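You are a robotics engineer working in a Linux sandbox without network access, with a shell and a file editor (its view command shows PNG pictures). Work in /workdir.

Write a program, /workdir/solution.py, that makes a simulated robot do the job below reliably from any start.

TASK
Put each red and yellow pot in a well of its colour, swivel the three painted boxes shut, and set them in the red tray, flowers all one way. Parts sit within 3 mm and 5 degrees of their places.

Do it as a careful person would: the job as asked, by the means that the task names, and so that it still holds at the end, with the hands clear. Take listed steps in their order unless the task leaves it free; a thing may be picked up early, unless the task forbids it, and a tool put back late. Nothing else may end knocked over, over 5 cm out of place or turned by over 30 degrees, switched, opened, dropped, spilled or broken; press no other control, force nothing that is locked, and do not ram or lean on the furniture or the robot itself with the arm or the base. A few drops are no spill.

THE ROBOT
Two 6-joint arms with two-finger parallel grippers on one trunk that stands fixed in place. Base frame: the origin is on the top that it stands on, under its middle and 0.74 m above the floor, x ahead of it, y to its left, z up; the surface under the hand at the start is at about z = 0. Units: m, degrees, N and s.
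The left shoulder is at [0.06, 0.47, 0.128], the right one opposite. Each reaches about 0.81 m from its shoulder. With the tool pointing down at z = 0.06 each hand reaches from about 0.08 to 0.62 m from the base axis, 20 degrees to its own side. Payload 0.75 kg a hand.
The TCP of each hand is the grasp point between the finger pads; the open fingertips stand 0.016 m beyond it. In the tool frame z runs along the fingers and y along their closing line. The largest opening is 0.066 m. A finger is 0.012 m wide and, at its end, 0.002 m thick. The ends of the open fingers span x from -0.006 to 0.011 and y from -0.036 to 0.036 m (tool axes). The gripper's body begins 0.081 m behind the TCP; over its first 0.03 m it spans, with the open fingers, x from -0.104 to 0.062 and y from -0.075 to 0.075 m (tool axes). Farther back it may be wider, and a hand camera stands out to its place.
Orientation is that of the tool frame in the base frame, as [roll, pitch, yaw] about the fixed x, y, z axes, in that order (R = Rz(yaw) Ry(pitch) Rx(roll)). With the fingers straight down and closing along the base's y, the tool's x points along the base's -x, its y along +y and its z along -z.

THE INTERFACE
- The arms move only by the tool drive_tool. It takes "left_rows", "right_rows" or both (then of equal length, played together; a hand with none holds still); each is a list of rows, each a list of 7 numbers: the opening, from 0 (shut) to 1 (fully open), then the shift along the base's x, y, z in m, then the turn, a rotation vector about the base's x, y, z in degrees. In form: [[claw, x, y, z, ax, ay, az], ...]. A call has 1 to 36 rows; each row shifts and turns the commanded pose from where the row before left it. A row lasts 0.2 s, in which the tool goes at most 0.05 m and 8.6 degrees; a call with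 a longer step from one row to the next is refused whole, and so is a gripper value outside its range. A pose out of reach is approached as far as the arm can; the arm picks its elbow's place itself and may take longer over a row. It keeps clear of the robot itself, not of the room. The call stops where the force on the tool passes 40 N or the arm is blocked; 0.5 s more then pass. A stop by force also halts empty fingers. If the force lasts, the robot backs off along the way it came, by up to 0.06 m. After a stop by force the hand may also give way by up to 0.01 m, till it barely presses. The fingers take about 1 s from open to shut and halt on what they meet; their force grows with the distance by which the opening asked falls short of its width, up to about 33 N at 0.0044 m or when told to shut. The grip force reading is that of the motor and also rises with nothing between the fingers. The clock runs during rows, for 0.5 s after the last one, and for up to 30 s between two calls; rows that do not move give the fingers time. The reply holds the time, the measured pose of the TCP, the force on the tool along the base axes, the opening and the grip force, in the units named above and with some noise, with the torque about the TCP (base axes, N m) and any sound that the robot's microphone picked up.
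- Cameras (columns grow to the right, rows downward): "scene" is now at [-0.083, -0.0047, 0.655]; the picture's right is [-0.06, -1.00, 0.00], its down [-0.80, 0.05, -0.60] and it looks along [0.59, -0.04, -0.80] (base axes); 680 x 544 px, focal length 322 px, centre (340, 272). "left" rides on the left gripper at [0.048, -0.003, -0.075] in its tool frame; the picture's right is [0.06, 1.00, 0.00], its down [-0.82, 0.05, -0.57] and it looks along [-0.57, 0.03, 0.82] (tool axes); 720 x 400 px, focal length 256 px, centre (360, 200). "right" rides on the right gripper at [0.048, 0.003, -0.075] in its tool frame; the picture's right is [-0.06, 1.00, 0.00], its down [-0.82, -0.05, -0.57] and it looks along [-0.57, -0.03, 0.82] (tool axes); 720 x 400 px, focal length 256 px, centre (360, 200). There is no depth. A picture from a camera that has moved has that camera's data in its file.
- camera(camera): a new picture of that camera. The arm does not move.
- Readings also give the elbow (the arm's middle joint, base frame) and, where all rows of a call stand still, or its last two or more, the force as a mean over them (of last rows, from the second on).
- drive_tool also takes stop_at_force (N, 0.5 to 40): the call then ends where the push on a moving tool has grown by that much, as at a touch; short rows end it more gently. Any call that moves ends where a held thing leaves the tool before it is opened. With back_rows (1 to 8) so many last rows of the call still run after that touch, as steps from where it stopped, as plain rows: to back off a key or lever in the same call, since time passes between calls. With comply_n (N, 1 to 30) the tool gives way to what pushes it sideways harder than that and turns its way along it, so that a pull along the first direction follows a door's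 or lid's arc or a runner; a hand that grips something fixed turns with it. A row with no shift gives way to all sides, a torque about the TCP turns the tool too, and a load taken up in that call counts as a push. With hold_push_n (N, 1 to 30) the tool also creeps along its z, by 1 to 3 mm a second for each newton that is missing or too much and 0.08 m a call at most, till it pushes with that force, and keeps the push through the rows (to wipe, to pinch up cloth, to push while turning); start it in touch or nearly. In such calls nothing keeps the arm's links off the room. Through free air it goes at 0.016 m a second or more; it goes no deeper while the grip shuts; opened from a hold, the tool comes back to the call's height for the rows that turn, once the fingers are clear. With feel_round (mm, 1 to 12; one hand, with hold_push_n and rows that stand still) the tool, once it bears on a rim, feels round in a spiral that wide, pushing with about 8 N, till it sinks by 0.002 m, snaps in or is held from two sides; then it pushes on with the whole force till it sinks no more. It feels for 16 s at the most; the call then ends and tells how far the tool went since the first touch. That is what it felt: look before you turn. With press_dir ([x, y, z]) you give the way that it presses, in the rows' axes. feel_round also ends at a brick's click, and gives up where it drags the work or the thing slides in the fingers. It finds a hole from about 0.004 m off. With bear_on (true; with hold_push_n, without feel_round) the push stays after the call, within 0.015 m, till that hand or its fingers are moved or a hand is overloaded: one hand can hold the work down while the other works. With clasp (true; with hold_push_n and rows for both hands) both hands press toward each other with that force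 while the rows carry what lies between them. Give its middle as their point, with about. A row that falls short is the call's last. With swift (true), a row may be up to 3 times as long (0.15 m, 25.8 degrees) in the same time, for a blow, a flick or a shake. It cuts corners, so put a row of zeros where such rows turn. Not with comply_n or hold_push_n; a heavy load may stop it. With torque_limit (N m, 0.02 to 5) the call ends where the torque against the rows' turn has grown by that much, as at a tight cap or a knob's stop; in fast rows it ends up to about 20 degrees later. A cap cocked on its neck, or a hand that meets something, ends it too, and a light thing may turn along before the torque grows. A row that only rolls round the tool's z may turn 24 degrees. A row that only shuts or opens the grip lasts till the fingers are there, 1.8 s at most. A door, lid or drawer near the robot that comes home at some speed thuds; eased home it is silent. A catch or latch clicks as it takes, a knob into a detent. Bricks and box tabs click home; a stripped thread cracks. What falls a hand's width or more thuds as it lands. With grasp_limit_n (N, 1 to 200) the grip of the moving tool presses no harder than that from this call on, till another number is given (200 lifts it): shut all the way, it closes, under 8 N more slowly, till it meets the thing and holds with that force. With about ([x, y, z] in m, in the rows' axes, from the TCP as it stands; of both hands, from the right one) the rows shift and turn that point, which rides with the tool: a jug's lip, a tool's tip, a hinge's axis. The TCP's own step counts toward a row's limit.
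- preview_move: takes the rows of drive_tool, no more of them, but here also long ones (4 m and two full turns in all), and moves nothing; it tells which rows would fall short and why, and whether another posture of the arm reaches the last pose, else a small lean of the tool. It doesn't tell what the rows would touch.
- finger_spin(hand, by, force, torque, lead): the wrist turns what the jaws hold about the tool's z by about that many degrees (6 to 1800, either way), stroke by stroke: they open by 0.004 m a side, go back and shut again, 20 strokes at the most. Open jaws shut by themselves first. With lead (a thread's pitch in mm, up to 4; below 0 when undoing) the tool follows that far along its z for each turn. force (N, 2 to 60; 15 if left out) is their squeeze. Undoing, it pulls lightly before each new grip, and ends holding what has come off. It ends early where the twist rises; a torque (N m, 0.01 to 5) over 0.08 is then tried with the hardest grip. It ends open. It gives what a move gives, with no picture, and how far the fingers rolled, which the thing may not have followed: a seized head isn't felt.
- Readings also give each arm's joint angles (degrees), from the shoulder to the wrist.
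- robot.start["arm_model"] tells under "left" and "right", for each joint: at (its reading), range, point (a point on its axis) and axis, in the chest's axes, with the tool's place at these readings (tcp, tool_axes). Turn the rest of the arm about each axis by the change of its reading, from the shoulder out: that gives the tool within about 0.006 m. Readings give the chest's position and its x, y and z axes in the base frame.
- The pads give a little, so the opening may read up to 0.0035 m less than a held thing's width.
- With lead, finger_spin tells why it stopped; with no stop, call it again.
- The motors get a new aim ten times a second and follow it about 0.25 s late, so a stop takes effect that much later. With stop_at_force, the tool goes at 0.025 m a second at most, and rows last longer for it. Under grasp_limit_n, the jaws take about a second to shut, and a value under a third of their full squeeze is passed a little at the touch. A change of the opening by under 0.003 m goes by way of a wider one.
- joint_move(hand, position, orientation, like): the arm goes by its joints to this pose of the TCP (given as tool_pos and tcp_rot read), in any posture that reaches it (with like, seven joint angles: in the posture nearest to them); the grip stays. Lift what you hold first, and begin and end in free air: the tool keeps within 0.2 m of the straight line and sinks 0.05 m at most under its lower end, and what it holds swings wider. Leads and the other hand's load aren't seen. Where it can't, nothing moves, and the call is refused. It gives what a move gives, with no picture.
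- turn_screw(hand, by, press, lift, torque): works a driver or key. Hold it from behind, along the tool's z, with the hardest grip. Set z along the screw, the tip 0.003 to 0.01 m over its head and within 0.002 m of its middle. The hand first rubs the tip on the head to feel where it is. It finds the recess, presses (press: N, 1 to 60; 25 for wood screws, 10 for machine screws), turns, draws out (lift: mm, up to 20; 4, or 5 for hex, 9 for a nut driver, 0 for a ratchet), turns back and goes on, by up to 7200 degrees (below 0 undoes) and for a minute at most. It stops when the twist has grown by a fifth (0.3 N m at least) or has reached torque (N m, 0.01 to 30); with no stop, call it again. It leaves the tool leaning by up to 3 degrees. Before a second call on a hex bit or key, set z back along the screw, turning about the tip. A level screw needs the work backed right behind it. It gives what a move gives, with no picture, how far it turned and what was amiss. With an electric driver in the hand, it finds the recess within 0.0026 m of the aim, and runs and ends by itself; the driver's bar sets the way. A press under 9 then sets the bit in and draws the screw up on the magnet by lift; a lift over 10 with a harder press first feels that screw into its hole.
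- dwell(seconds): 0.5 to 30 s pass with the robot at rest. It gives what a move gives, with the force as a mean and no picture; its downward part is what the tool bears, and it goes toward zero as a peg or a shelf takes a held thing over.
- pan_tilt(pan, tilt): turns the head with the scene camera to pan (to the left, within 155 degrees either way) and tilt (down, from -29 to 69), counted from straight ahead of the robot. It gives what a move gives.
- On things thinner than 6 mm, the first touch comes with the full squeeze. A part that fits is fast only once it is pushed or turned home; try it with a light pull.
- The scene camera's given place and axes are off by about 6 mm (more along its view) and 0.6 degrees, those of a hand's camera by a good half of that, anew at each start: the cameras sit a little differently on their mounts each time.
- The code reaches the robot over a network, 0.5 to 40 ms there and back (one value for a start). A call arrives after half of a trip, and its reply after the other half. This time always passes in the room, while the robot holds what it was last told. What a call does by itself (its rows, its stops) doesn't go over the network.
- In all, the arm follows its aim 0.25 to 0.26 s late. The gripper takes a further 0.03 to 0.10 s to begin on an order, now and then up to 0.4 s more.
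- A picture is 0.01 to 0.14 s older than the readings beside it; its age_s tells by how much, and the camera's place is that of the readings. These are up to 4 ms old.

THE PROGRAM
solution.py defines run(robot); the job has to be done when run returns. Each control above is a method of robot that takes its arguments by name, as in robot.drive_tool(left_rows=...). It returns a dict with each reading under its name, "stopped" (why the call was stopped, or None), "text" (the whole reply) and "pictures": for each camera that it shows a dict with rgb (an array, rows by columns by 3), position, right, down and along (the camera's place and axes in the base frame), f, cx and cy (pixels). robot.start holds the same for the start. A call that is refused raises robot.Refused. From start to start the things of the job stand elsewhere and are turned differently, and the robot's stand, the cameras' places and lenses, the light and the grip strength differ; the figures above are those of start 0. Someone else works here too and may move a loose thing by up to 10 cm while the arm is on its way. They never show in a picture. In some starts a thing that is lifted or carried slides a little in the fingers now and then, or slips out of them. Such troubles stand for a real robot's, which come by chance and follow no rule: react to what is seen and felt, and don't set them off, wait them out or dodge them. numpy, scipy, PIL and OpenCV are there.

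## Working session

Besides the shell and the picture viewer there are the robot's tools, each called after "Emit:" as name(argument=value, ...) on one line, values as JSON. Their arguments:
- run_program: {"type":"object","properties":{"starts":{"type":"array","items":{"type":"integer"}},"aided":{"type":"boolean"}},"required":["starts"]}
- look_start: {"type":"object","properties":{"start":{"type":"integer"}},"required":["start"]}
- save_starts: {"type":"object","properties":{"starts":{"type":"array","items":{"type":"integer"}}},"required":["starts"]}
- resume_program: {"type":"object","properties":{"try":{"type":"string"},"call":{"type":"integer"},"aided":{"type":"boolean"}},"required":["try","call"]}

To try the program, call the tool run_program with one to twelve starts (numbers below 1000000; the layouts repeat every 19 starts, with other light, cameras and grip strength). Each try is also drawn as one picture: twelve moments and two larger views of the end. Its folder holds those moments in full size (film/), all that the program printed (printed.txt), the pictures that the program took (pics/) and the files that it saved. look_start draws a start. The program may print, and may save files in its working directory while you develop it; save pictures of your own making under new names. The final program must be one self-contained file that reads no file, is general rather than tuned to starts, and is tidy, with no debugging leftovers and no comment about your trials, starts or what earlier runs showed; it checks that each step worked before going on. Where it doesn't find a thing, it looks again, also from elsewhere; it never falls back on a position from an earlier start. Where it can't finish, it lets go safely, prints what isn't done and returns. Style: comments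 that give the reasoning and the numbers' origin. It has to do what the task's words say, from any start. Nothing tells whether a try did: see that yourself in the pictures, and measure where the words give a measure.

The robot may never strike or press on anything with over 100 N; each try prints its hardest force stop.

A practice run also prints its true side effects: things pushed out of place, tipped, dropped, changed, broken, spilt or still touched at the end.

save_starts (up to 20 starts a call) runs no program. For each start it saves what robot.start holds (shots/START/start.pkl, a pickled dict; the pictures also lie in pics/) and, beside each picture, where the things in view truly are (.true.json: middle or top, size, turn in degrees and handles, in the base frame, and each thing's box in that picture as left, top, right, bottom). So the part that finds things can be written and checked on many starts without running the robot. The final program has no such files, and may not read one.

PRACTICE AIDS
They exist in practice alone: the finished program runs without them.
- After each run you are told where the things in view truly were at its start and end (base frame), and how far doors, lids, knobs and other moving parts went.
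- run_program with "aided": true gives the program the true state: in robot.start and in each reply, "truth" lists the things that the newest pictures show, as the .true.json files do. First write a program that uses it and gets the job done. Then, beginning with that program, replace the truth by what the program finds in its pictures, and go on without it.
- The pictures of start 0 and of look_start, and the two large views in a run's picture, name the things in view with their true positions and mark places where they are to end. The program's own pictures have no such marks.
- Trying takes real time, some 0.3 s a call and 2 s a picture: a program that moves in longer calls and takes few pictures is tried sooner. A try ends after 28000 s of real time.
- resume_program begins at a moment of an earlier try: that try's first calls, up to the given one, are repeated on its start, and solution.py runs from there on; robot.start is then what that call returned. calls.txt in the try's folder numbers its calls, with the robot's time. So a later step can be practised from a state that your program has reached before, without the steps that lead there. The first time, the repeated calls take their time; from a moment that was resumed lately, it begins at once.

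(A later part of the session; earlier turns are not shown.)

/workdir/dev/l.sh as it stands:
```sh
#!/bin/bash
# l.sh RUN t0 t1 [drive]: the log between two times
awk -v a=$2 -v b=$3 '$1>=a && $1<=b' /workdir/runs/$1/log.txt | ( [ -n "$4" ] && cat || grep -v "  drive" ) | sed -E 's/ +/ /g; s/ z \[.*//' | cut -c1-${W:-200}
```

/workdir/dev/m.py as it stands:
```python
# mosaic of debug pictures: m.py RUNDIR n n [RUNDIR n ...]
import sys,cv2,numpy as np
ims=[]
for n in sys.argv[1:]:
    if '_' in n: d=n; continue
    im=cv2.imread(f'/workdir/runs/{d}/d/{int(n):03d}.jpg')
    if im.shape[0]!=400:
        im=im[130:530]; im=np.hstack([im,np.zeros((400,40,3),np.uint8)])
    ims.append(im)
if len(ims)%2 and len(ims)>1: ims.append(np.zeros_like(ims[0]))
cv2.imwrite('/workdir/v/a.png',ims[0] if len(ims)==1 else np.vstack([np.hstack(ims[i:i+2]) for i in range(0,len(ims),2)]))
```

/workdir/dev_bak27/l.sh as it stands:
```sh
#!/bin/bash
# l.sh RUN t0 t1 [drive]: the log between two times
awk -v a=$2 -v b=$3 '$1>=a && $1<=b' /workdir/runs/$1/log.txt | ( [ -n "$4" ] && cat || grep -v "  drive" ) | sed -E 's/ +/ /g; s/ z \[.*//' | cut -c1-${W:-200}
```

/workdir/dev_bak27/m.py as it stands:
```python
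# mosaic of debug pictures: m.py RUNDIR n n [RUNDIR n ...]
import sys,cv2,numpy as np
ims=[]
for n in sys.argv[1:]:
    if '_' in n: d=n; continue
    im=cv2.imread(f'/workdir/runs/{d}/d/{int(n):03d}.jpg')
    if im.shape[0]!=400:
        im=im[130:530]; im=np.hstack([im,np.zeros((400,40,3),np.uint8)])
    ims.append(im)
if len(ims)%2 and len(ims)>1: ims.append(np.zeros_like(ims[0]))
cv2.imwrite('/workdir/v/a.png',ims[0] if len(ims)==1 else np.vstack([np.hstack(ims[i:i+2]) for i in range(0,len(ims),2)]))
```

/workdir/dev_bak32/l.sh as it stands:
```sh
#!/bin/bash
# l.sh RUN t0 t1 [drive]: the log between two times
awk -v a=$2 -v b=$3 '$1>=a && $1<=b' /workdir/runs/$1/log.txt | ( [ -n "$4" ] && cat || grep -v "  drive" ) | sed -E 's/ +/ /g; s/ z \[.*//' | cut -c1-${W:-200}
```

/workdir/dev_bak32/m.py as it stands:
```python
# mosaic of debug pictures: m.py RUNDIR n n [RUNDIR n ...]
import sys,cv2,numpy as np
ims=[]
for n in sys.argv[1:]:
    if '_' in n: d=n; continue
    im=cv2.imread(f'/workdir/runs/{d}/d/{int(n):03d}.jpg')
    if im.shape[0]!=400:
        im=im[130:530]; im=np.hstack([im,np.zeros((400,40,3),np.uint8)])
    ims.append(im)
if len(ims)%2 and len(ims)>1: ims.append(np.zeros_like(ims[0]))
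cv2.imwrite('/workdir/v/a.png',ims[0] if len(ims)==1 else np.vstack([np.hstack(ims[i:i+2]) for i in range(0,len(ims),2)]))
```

View /workdir/runs/033_start3006/film.png

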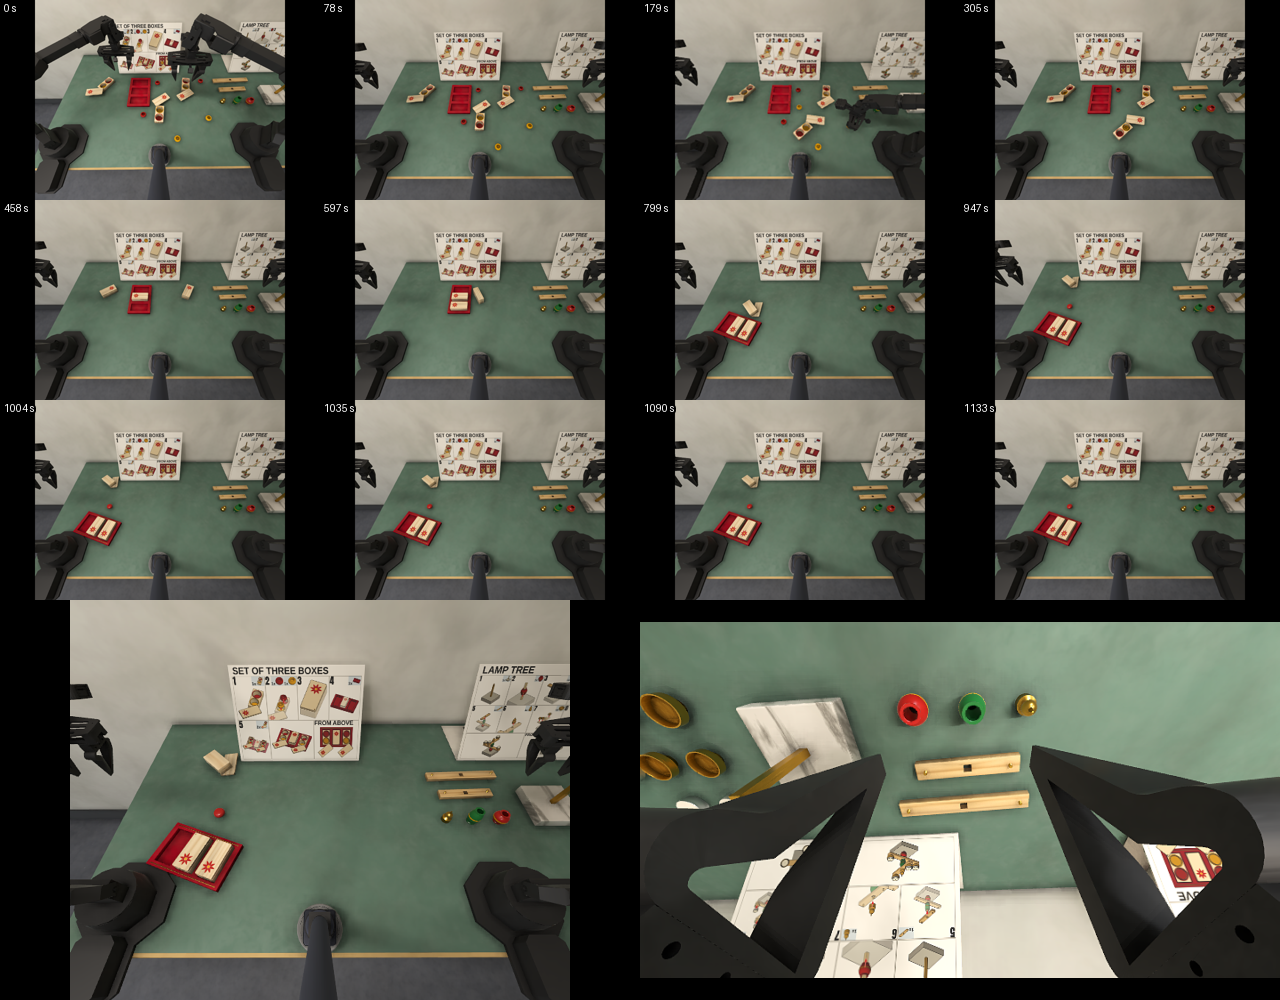

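```bash
cd /workdir/dev; ./l.sh 033_start3006 555 650 d | cut -c1-260 | grep -v "drive [0-9]" | head -50; python3 m.py 033_start3006 106 108 110 111 113 114; grep -h "slipped" ../runs/0[23]*/printed.txt | sort | uniq -c; grep -l "slipped" ../runs/0[123]*/printed.txt
```

```text
 555 SURVEY #103 cpu 96 b(379,127,89,l-0RYST|1.00 0.94) b(311,127,89,l-0RYST|1.00 0.97) b(227,2,-27,l0RYS|1.00 0.67) t(379,127,-91|0.00 0.00)
 555 STEP seat left box (227,2)->(447,126) merit 1.01 grip x-14 z18 yaw 0 lean 0 open 63
 555 travel left [215. 8.5 74. ] yaw -27 room 0.016
 562 fit #104 box share 0.89 n 102 [233.4 7.6 -25.5 -0.1 1. -0. -0. 0.4 0.4 0.3]
 562 offset [ 5.8 5.6 -0.9] 1.0
 564 fit #105 box share 0.89 n 101 [230. 4.8 -25.3 -0. -0. 0.1 0.1 0.2 0.2 0.2]
 568 fit #106 box share 0.90 n 94 [230.2 5. -25.3 -0.1 -0. 0.2 0.2 0.1 0.1 0.2]
 569 gripped box 0.0471 [ 0. 0.2 -1.1] [-14. 0. 12.9]
 569 travel left [446.7 100.2 66.7] yaw 89 room 0.016
 574 STOP left t: 573.5 | left_tool_pos: [0.3919, 0.0559, 0.0805] | left_tcp_rot: [-177.5, 0.4, -121.0] | left_wrist_force: [0.2, -2.6, 0.0] | left_moment: [0.0, -0.1, 0.04] | left_opening: 0.0002 | l
 575 TROUBLE the box slipped out of the left hand 
 575 travel left [260.1 470. 250. ] yaw -0 room 0.016
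 580 SURVEY #107 cpu 105 b(379,127,89,l-0RYST|1.00 0.94) b(311,127,89,l-0RYST|1.00 0.97) b(390,9,18,l0RYS|0.80 0.54) t(379,127,-91|0.00 0.00)
 580 STEP look_over left 
 580 travel left [379.3 144.7 130. ] yaw -91 room 0.016
 592 fit #108 tray share 0.80 n 318 [375.2 123.5 -90.3 0. -0.4 -0.2 0.1 0.4 0.3 0. ]
 592 offset [-3.8 -2.9 0.3] 0.0
 592 fit #108 box share 1.00 n 94 [378.7 131.2 89.7 0.3 -0.5 2. -0. 2.6 1.1 0.7]
 592 seat check [-0.7 3.1 2.9 -0.8] [-2.7 1.2 1.1] share 1.00 lid 0.3
 592 fit #108 box share 0.99 n 74 [308.5 123.9 89.7 -0.3 -1.4 -0.4 0.8 1.6 1.6 0.7]
 592 seat check [ 0.3 -0.2 0.5 0.9] [1.1 0.5 0.4] share 0.99 lid -0.3
 592 travel left [260.1 470. 250. ] yaw -0 room 0.016
 597 SURVEY #109 cpu 116 b(379,127,89,l-0RYST|1.00 0.94) b(311,127,89,l-0RYST|1.00 0.97) b(389,9,18,l0RYS|0.80 0.57) t(379,127,-91|0.00 0.00)
 597 STEP seat left box (389,9)->(447,126) merit 0.62 grip x-14 z18 yaw 180 lean 0 open 63
 597 travel left [375.3 4.8 74. ] yaw -162 room 0.016
 614 fit #110 box share 0.53 n 40 [376.8 15.3 22.3 0.3 0. -0. 0. 1.8 1.7 2.8]
 614 offset [-11.8 6.2 -0. ] 4.0
 616 fit #111 box share 0.48 n 34 [373.2 9.8 22.3 0.1 -0.1 -0.1 -0. 1.8 1.8 2.8]
 616 TROUBLE the box is not where it was 
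 616 travel left [260.1 470. 250. ] yaw -0 room 0.016
 623 SURVEY #112 cpu 125 b(379,127,89,l-0RYST|1.00 0.94) b(311,127,89,l-0RYST|1.00 0.97) b(396,11,20,l0RYS|0.79 0.56) t(379,127,-91|0.00 0.00)
 623 STEP seat left box (396,11)->(447,126) merit 0.31 grip x-14 z18 yaw 0 lean 0 open 63
 623 travel left [383.4 6.6 74. ] yaw 20 room 0.016
 636 fit #113 box-L share 0.70 n 81 [396.2 22.1 23.7 -1. 38.4 0.1 -0. 0.7 0.6 0.3]
 636 offset [ -0.4 10.5 -38.5] 3.0
 639 fit #114 box share 0.37 n 43 [395.7 15.7 22.9 0.1 -0.2 0. 0. 0.3 0.4 0.5]
 639 TROUBLE the box is not where it was 
 639 travel left [260.1 470. 250. ] yaw -0 room 0.016
 645 SURVEY #115 cpu 134 b(364,176,111,l-0RYST|1.00 0.94) b(300,151,111,l-0RYST|1.00 0.97) b(419,105,22,l0RYS|0.76 0.80) t(364,176,-69|0.00 0.00)
 645 STEP carry_aside left box (419,105)->(212,0) merit 0.56 grip x14 z24 yaw 180 lean 0 open 63
 645 travel left [432.2 110.8 80. ] yaw -158 room 0.016
      1     raise Trouble("the %s slipped out of the %s hand" % (load.name, self.side))
      1 <run_path>.Trouble: the box slipped out of the right hand
      5 Setback: the box slipped out of the left hand
      1 Setback: the box slipped out of the right hand
      3 Setback: the red pot slipped out of the left hand
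      7 Setback: the red pot slipped out of the right hand
      1 Setback: the yellow pot slipped out of the left hand
      1 Setback: the yellow pot slipped out of the right hand
      1 while setting down: the yellow pot slipped out of the right hand
../runs/020_start219/printed.txt
../runs/020_start226/printed.txt
../runs/020_start229/printed.txt
../runs/020_start249/printed.txt
../runs/020_start44/printed.txt
../runs/020_start45/printed.txt
../runs/026_start1041/printed.txt
../runs/028_start2013/printed.txt
../runs/033_start3006/printed.txt
```

View /workdir/v/a.png

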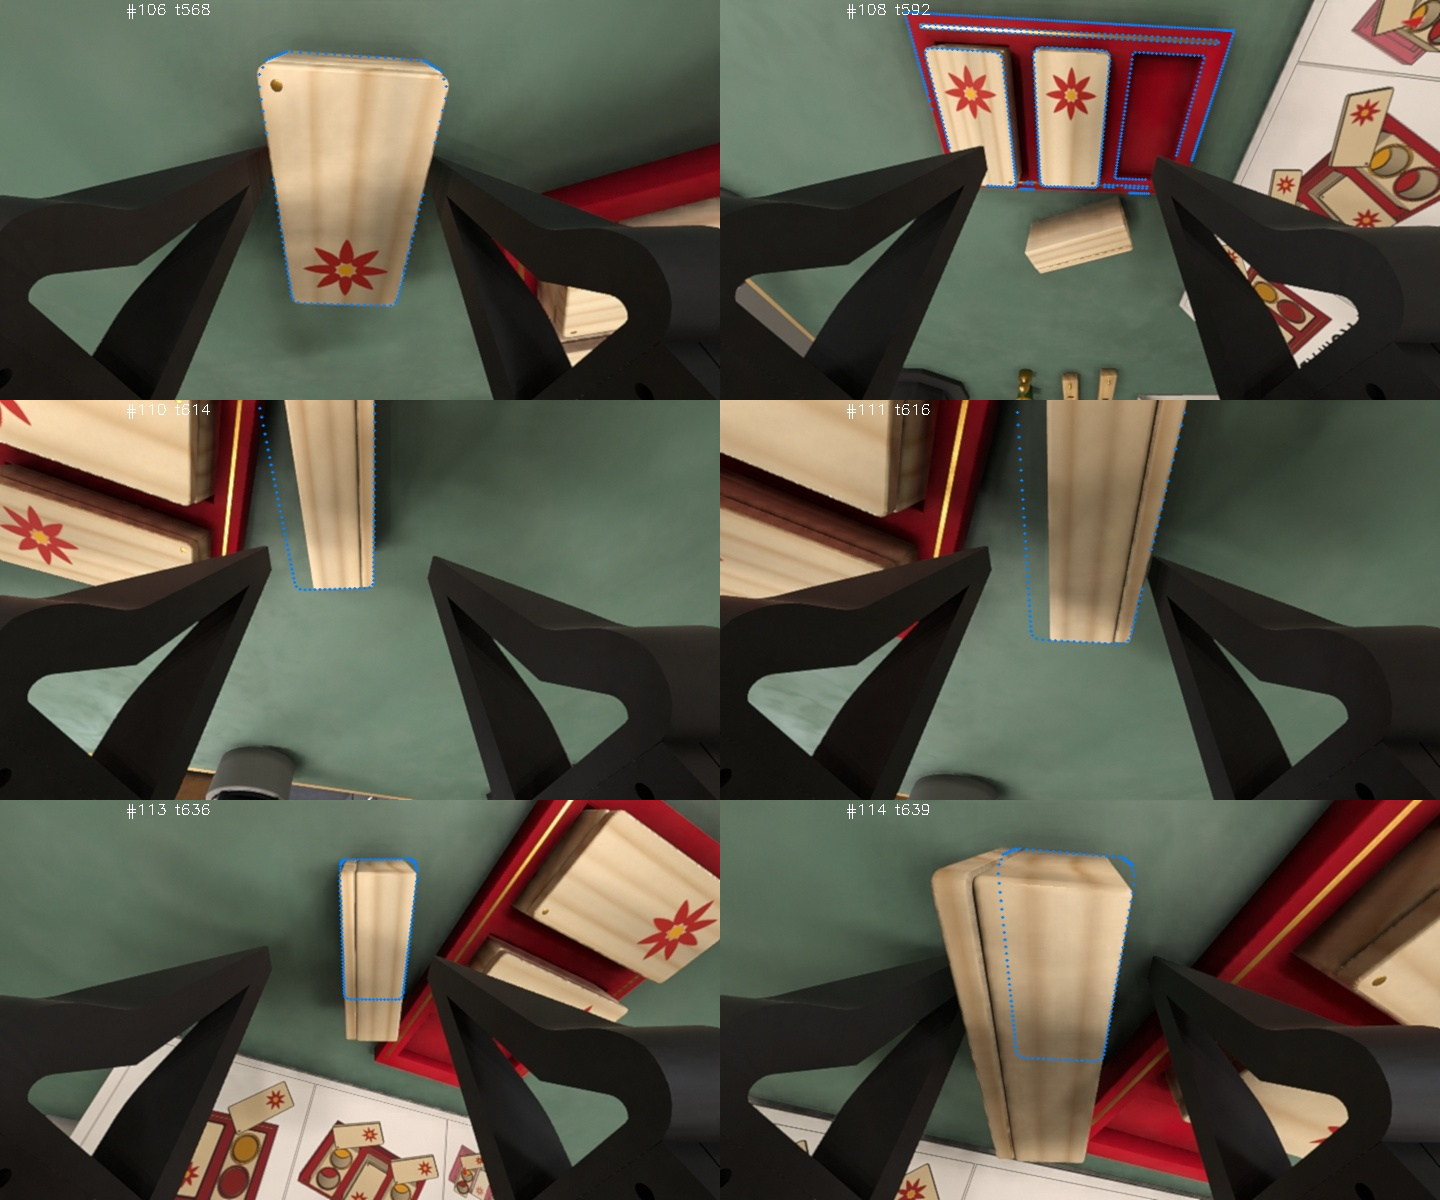

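```bash
cd /workdir/dev
cat plan.py; sed -n 1,133p survey.py | grep -n "def likely" -A16; grep -n "def find_boxes" -A32 survey.py; grep -n "SURVEY #107\|574 STOP" ../runs/033_start3006/log.txt | cut -c1-40; grep -n "57[0-9]\.\|58[0-2]\." ../runs/033_start3006/calls.txt | cut -c1-100
```

```text
# ---- Planning ----

HOVER = 0.06            # the first look is from this far above a grip, where a whole box is in view
SHUT = np.radians(2.0)  # a lid counts as shut within this; the task allows 5 degrees
YAWS = np.radians(np.arange(0, 360, 15))
# Where the closed fingers bear on an opened lid: 75 mm from the pivot, at the lid's middle height.
PUSH = np.array([0.030, BOX_HALF[1] + 0.007, 0.030])


class Grip:
    """How a hand takes a thing: the point that its axis passes through, its yaw from the thing's, its lean,
    its opening on the way down, and its lean on letting go. Grips of one family carry the thing alike."""

    def __init__(self, point, yaw, lean, opening, cost, family, release=None):
        self.point, self.yaw, self.lean, self.opening = np.array(point), yaw, np.radians(lean), opening
        self.release = self.lean if release is None else np.radians(release)
        self.cost, self.family = cost + 0.012 * abs(lean), family

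    def pose(self, thing, lean=None):
        R = attitude(thing.yaw + self.yaw, self.lean if lean is None else lean)
        return thing.world(self.point) + 0.0035 * R[:, 2], R        # the pads reach past the point


# A pot is held round its belly, from any side. A box is held across its width, above the tray's rim
# and best a little toward the camera, which then sees the near end and the tray beyond it.
POT_GRIPS = [Grip((0, 0, POT_H / 2), yaw, lean, opening, cost, lean)
             for yaw in YAWS for lean in (0, 12, 24, 34) for opening, cost in ((0.048, 0.0), (0.041, 0.25))]
# To turn a pot, the hand leans both ways as far as its body stays 20 mm clear of the table. A lying pot
# rights itself from 30 degrees on, so a smaller lean will do where room is short.
INVERTED_GRIPS = [Grip((0, 0, POT_H / 2), yaw, lean, 0.048, 0.0, (yaw, lean), release)
                  for yaw in YAWS for lean, release in ((-35, 50), (46, -38))]
LYING_GRIPS = [Grip((0, 0, POT_R), yaw, lean, 0.052, cost, (yaw, lean), release)
               for yaw, lean, release, cost in ((0.0, -38, 46, 0.0), (0.0, -15, 46, 0.5),
                                                (np.pi, 50, -35, 0.0), (np.pi, 25, -35, 0.5))]
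BOX_GRIPS = [Grip((x * np.cos(yaw), 0, z), yaw, lean, opening, a + b + c, (yaw, lean))
             for yaw in (0.0, np.pi) for lean in (0, 10, -10, 20, -20, 32, -32)
             for x, a in ((-0.014, 0.0), (0.0, 0.1), (0.014, 0.15), (-0.028, 0.3))
             for z, b in ((0.0175, 0.0), (0.0235, 0.3)) for opening, c in ((0.063, 0.0), (0.056, 0.2))]


class Move:
    """An arm takes a thing to a target, which may be given relative to an anchor: a box or the tray."""

    def __init__(self, merit, arm, thing, grip, target, anchor):
        self.merit, self.arm, self.thing, self.grip, self.target, self.anchor = merit, arm, thing, grip, target, anchor


def push_path(box, yaw, lean):
    """Poses of the closed fingers, from beside the lid round its arc. The box turns along by
    about a seventh of the way, so the arc goes on beyond shut."""
    R = attitude(yaw, lean)
    angles = np.linspace(box.lid, -0.08 - 0.07 * box.lid, 4 + int(box.lid / 0.11))
    points = [swivel(PUSH + [0, 0.012, 0], box.lid)] + [swivel(PUSH, angle) for angle in angles]
    return [(box.world(point) + 0.008 * R[:, 2], R) for point in points]


def sweep(lid):
    """Points that a lid and the fingers behind it pass through in shutting."""
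    rim = np.array([(0.052, -0.025), (0.052, 0.0), (0.052, 0.025), (0.0, 0.025), (0.03, 0.05)])
    rim = np.c_[rim, np.full(len(rim), BOX_TOP + 0.003)]
    return np.vstack([swivel(rim, angle) for angle in np.linspace(-0.3, lid, 3 + int(max(lid, 0) / 0.2))])


class Planner:
    """Chooses the hand, grip and places that leave the most room."""

    def __init__(self, table, arms):
        self.table, self.arms = table, arms
        self.snags = []         # (arm, pose) where a step failed; a new try keeps away from them

    def merits(self, arm, poses, openings, blocks):
        """1 for a pose with room and reach to spare, less for tight ones, minus infinity for impossible ones."""
        tips, turns = np.array([p for p, _ in poses]), np.array([R for _, R in poses])
        yaws = np.arctan2(-turns[:, 0, 1], turns[:, 1, 1])
        twist = np.abs(wrap(yaws - arm.polar(tips)[0]))
        stretch = arm.stretch(tips + HOVER * UP, turns)
        # The scene camera misplaces things by up to 15 mm; the hand must still reach them then.
        possible = (stretch < STRETCH - 0.018) & (twist < 2.75)
        room = np.zeros(len(poses))
        if possible.any():
            hands = np.array([hand_points(opening) for opening in np.broadcast_to(openings, len(poses))[possible]])
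            hands = tips[possible, None] + hands @ turns[possible].transpose(0, 2, 1)
            room[possible] = self.table.room(hands, blocks).min(1)
        merit = np.minimum(room / 0.014, 1.0) - 8 * np.maximum(stretch - 0.55, 0) - 0.04 * twist
        for other, (tip, R) in self.snags:
            if other is arm:
                near = np.linalg.norm((tips - tip)[:, :2], axis=1) < 0.04
                merit -= 0.4 * (near & (np.abs(wrap(yaws - heading(R))) < 0.4))
        return np.where(room > 0.003, merit, -np.inf)

    @staticmethod
    def first_reachable(arm, merits, poses):
        """The best pose that the arm reaches with its wrist well bent, so that it gets there without flipping over."""
        for k in np.argsort(-merits)[:12]:
            if merits[k] == -np.inf:
                break
            angles = [arm.solve(raised(poses[k], by)) for by in (0.0, HOVER)]
            if all(q is not None and abs(q[3]) < 1.3 and q[4] > 0.35 for q in angles):
                return k
        return None

    def grips(self, arm, thing, grips=None):
        """The best grip of each family, with its merit."""
        grips = grips or (POT_GRIPS if thing.round else BOX_GRIPS)
        poses = [grip.pose(thing) for grip in grips]
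        blocks = self.table.blocks([thing, self.table.tray] if thing.on_tray else [thing])
        merits = self.merits(arm, poses, [grip.opening for grip in grips], blocks) - [grip.cost for grip in grips]
        best = []
        for family in dict.fromkeys(grip.family for grip in grips):
            k = self.first_reachable(arm, np.where([grip.family == family for grip in grips], merits, -np.inf), poses)
            if k is not None:
                best.append((merits[k], grips[k]))
        return best

    def move(self, arm, thing, grips, targets, anchor=None):
        """The best move to one of the targets, given as (cost, the thing as it shall stand), or None."""
        blocks = self.table.blocks([thing, anchor]) + (anchor.blocks()[1:] if anchor else [])
        best = None
        for merit, grip in sorted(grips, key=lambda pair: -pair[0]) if targets else []:
            if best and best.merit >= merit + 1:
                break
            poses = [grip.pose(target, grip.release) for _, target in targets]
            merits = merit + self.merits(arm, poses, thing.width + 0.007, blocks) - [cost for cost, _ in targets]
            k = self.first_reachable(arm, merits, poses)
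            if k is not None and (best is None or merits[k] > best.merit):
                best = Move(merits[k], arm, thing, grip, targets[k][1], anchor)
        return best

    def into_well(self, arm, pot, grips, box):
        """The pot's foot, which stands 5 mm out of the fingers, ends 2.5 mm down the well. The camera sees
        the box best along its length."""
        mouth = box.well(pot.colour, BOX_TOP - 0.0025)
        moves = []
        for merit, grip in grips:
            targets = [(0.15 * abs(np.sin(yaw)), pot.moved(mouth, box.yaw + yaw - grip.yaw)) for yaw in YAWS]
            moves.append(self.move(arm, pot, [(merit, grip)], targets, box))
        return best_of(moves)

    def into_box(self, arm, box, point, outward):
        """The best rotation in which the closed fingers reach a point in a well, or None. Their flat ends
        should lie along the outward direction, so that they span the pot's rim."""
        turns = list(itertools.product(YAWS, np.radians([0, 12, 24])))
        poses = [(point, attitude(yaw, lean)) for yaw, lean in turns]
        merits = self.merits(arm, poses, 0.0, self.table.blocks([box]) + box.blocks()[1:])
        k = self.first_reachable(arm, merits - [lean + 0.4 * abs(np.sin(yaw - outward)) for yaw, lean in turns], poses)
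        return None if k is None else poses[k][1]

    def into_pocket(self, arm, box, grips):
        """The middle pocket comes first, as on the leaflet; the first box sets the flowers' direction."""
        tray = self.table.tray
        placed = [other for other in self.table.boxes if other is not box and other.pocket is not None]
        yaws = [yaw for yaw in (tray.yaw, tray.yaw + np.pi)
                if all(np.cos(yaw - other.yaw) > 0 for other in placed if other.seated)]
        free = [index for index in range(3) if all(other.pocket != index for other in placed)]
        targets = [(0.0 if index == 1 else 0.3, box.moved(tray.pocket(index), yaw)) for index in free for yaw in yaws]
        return self.move(arm, box, grips, targets, tray)

    def free_places(self, thing, arms, near=None, wanted=0.05, vacate=False):
        """Free places for a thing within easy reach of these arms, as targets, the best first.
        Unless it is to vacate its present place, that counts as free too."""
        blocks = self.table.blocks([] if vacate else [thing])
        low, high = (self.table.room(CELLS + z * UP, blocks) for z in (0.0, BOX_TOP + 0.003))
        spots = CELLS[::4, ::4].reshape(-1, 3)
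        reach = np.array([arm.polar(spots)[1] for arm in arms])
        # Ahead of the shoulders and between them, where the parked arms hide nothing, and well in from the edge.
        good = (spots[:, 0] > 0.07) & (np.abs(spots[:, 1]) < SHOULDER[1]) & (self.table.inland[cell_of(spots)] > 0.08)
        good &= (reach.max(0) < 0.565) & (reach.min(0) > 0.2)
        spots, reach = spots[good], reach.max(0)[good]
        near = thing.at if near is None else near
        yaws = [0.0] if thing.round else thing.yaw + YAWS
        costs = []
        for yaw in yaws:
            room = low[cell_of(spots[:, None] + thing.skin() @ rz(yaw).T)].min(1)
            if thing.lid > 0.2:
                room = np.minimum(room, 0.012 + high[cell_of(spots[:, None] + sweep(thing.lid) @ rz(yaw).T)].min(1)
                                  + 1.0 * (not thing.filled[RED] or not thing.filled[YELLOW]))
            costs.append(np.where(room > 0.018, 25 * np.maximum(wanted - room, 0) + np.linalg.norm(spots - near, axis=1)
                                  + 6 * np.maximum(reach - 0.51, 0) + 0.05 * abs(wrap(yaw - thing.yaw)), np.inf))
        costs, places = np.array(costs), []
        while len(places) < 40 and costs.min() < np.inf:
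            row, k = np.unravel_index(costs.argmin(), costs.shape)
            places.append((costs[row, k], thing.moved(spots[k], yaws[row])))
            alike = np.abs(wrap(np.array(yaws) - yaws[row])) < 0.3
            costs[np.ix_(alike, np.linalg.norm(spots - spots[k], axis=1) < 0.025)] = np.inf
        return places

    def aside(self, thing, usable=lambda arm, place: True, vacate=False):
        """A move to a free place that passes the test for some arm: the same one or, failing that, the other.
        With None for the place, the test tells whether that arm can use any place at all."""
        grips = {arm: self.grips(arm, thing) for arm in self.arms}
        for hand_over in (False, True):
            moves = []
            for arm in (arm for arm in self.arms if grips[arm]):
                taker = self.arms[1 - self.arms.index(arm)] if hand_over else arm
                if not usable(taker, None):
                    continue
                for cost, place in self.free_places(thing, {arm, taker}, vacate=vacate):
                    turns = [(cost, place.moved(place.at, yaw)) for yaw in YAWS] if thing.round else [(cost, place)]
                    move = self.move(arm, thing, grips[arm], turns)
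                    if move and self.supposing(thing, place, lambda: usable(taker, place)):
                        moves.append(move)
                        if sum(other.arm is arm for other in moves) >= 3:
                            break
            if moves:
                return best_of(moves)
        return None

    def turn_up(self, arm, pot):
        """A quarter turn that ends at a roomy place, where the next one can start."""
        grips = self.grips(arm, pot, LYING_GRIPS if pot.quarters == 1 else INVERTED_GRIPS)
        grips = sorted(grips, key=lambda pair: -pair[0])[:4]
        targets = [(cost, Pot(place.at, pot.colour, pot.quarters - 1, yaw))
                   for cost, place in self.free_places(pot, [arm], wanted=0.09)[:8] for yaw in YAWS] if grips else []
        return self.move(arm, pot, grips, targets)

    def look_down(self, thing, height):
        """The best (arm, pose) with the fingertips at this height from which a box or the tray lies across
        the picture, above the fingers, or None."""
        options, across = [], np.sin if thing is self.table.tray else np.cos
        for arm in self.arms:
            bearing, radius = arm.polar(thing.at)
            tip = thing.at + height * UP - max(radius - 0.645 + height, 0.0) * rz(bearing)[:, 0]
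            turns = [(yaw, lean) for yaw in thing.yaw + YAWS[::2] for lean in (0.0, 0.25)]
            back = 0.4 * (height - 0.085)       # the camera looks ahead past the fingertips
            poses = [(tip - (back + 0.06 * lean) * rz(yaw)[:, 0], attitude(yaw, lean)) for yaw, lean in turns]
            costs = [0.2 * abs(across(yaw - thing.yaw)) + lean for yaw, lean in turns]
            merits = self.merits(arm, poses, FULL_OPENING, self.table.blocks()) - costs
            k = self.first_reachable(arm, merits, poses)
            if k is not None:
                options.append((merits[k], arm, poses[k]))
        return max(options, key=lambda option: option[0])[1:] if options else None

    def look_at(self, spot):
        """The (arm, pose) from which most of a pot at this spot would show past the boxes, or None."""
        pot = ring(0.012, POT_H / 2, 8) + spot
        views = list(itertools.product(YAWS, (0.0, 0.06, 0.12, 0.17), (0.055, 0.08)))
        poses = [(spot + z * UP - back * rz(yaw)[:, 0], attitude(yaw, 0.25 * (back > 0.1))) for yaw, back, z in views]
        options = []
        for arm in self.arms:
            rays = np.array([tip + R @ (arm.mount - TIP) for tip, R in poses])[:, None] - pot
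            blocked = np.zeros(rays.shape[:2], bool)
            for z in (0.012, 0.019, BOX_TOP, 0.03, LID_TOP):
                crossings = (pot + rays * (z - POT_H / 2) / rays[..., 2:]) * [1, 1, 0]
                blocked |= gap_to([box.blocks()[int(z > BOX_TOP)] for box in self.table.boxes], crossings) < 0.002
            costs = 2 * blocked.mean(1) + [back for _, back, _ in views]
            merits = self.merits(arm, poses, FULL_OPENING, self.table.blocks()) - costs
            k = self.first_reachable(arm, merits, poses)
            if k is not None:
                options.append((merits[k], arm, poses[k]))
        return max(options, key=lambda option: option[0])[1:] if options else None

    def supposing(self, thing, place, question):
        """The answer to a question if the thing stood at that place."""
        things = self.table.pots if thing.round else self.table.boxes
        index = things.index(thing)
        things[index], place.pocket, place.on_tray = place, None, False
        try:
            return question()
        finally:
            things[index] = thing

    def push(self, arm, box):
        """The best (merit, arm, yaw, lean) to push a lid shut with, or None."""
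        blocks = self.table.blocks([box])
        if self.table.room(box.world(sweep(box.lid)), blocks).min() < 0.008:
            return None
        yaws, options = arm.polar(box.at)[0] + np.radians([0, 45, -45, 90, -90, 135, -135]), []
        for yaw, lean in itertools.product(yaws, np.radians([0, 15, 30])):
            path = push_path(box, yaw, lean)
            # The hand may sink by 5 mm as it pushes, and must not brush the tray then.
            poses = [raised(pose, -0.005) for pose in path[:1] + path[1::2] + path[-1:]]
            options.append((self.merits(arm, poses, 0.0, blocks).min() - 0.6 * lean, arm, yaw, lean, poses))
        for merit, arm, yaw, lean, poses in sorted(options, key=lambda option: -option[0])[:4]:
            if merit > -np.inf and all(arm.solve(pose) is not None for pose in poses):
                return merit, arm, yaw, lean
        return None


def best_of(moves):
    return max(filter(None, moves), key=lambda move: move.merit, default=None)
59:def likely(view, thing, radius, turn_range, count):
60-    """Several well-rated places and turns near those of the thing, as (rating, thing), the best first."""
61-    spots = grid(thing.at, radius, 0.004, thing.at[2])
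62-    turns = [0.0] if thing.round else np.linspace(-turn_range, turn_range, 5 + 2 * int(turn_range / 0.1))
63-    ratings, yaws = search(view, thing.probes(view.fringe()), spots, thing.yaw + np.array(turns))
64-    return [(ratings[k], thing.moved(spots[k], yaws[k])) for k in peaks(ratings, spots, 0.006, count)]
65-
66-
67-def settle(view, thing):
68-    """The thing with its edges fitted to the scene picture, and the share of them that fit."""
69-    def pose(x):
70-        return view.axes @ rz(x[2]), view.axes @ (np.r_[x[:2], thing.at[2]] - view.place), x[3]
71-
72-    fit = Fit(view, thing.edges, pose, np.r_[thing.at[:2], thing.yaw, thing.lid],
73-              np.diag([0.004, 0.004, 0.08, 0.1]) ** 2, (3, 2, 1.5, 1.5))
74-    return thing.moved(np.r_[fit.x[:2], thing.at[2]], wrap(fit.x[2]), fit.x[3]), fit.share
75-
77:def find_boxes(view, allowed, lids, count):
78-    """Up to so many boxes, with their lids near one of these angles. Colours propose them and edges confirm them;
79-    the limits allow for a box that is a third hidden."""
80-    near_wood = among(view.labels(view.project(CELLS + [0, 0, BOX_TOP])), PALE).astype(np.float32)
81-    allowed = allowed & (cv2.blur(near_wood, (15, 15)) > 0.12)
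82-    spots = spots_showing(view, allowed, set(VISIBLE) - {TABLE}, BOX_TOP, 0.014, 0.75, 2)
83-    found = []
84-    for lid in lids if len(spots) else []:
85-        ratings, yaws = search(view, box_probes(lid, view.fringe()), spots, np.radians(np.arange(0, 360, 7.5)))
86-        for k in peaks(ratings, spots, 0.03, 7):
87-            box, _ = polish(view, Box(spots[k], yaws[k], lid), 0.006, 0.1)
88-            box, rating = polish(view, box, 0.003, 0.04)
89-            if rating > 0.62:
90-                box, box.share = settle(view, box.facing(view))
91-                box.rating = rating
92-                # A lid alone passes for a shut box, so an open one is credited with its larger area.
93-                if box.share > 0.42:
94-                    found.append(((rating - 0.5) * box.share * (1 + np.clip(box.lid, 0, 1.2)), box))
95-    boxes = []
96-    for _, box in sorted(found, key=lambda pair: -pair[0]):
97-        middles = np.array([block[0] for block in box.blocks()])
98-        if len(boxes) < count and all(gap_to(other.blocks(), middles).min() > 0.012 for other in boxes):
99-            boxes.append(box)
100-    return boxes
101-
102-
103-def find_tray(view, allowed):
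104-    """The tray, or None. It is the only large red thing, so a weak rating will do."""
105-    spots = spots_showing(view, allowed, (RED,), TRAY_TOP, 0.08, 0.08, 2)
106-    if not len(spots):
107-        return None
108-    ratings, yaws = search(view, tray_probes(view.fringe()), spots, np.radians(np.arange(-90, 90, 5)))
109-    tray, rating = polish(view, Tray(spots[ratings.argmax()], yaws[ratings.argmax()]), 0.008, 0.06)
489:  574 STOP left t: 573.5 | left_tool
493:  580 SURVEY #107 cpu 105 b(379,127,
308:308 573.5 s drive_tool
309:309 575.0 s dwell
310:310 579.6 s drive_tool
311:311 579.6 s camera
```

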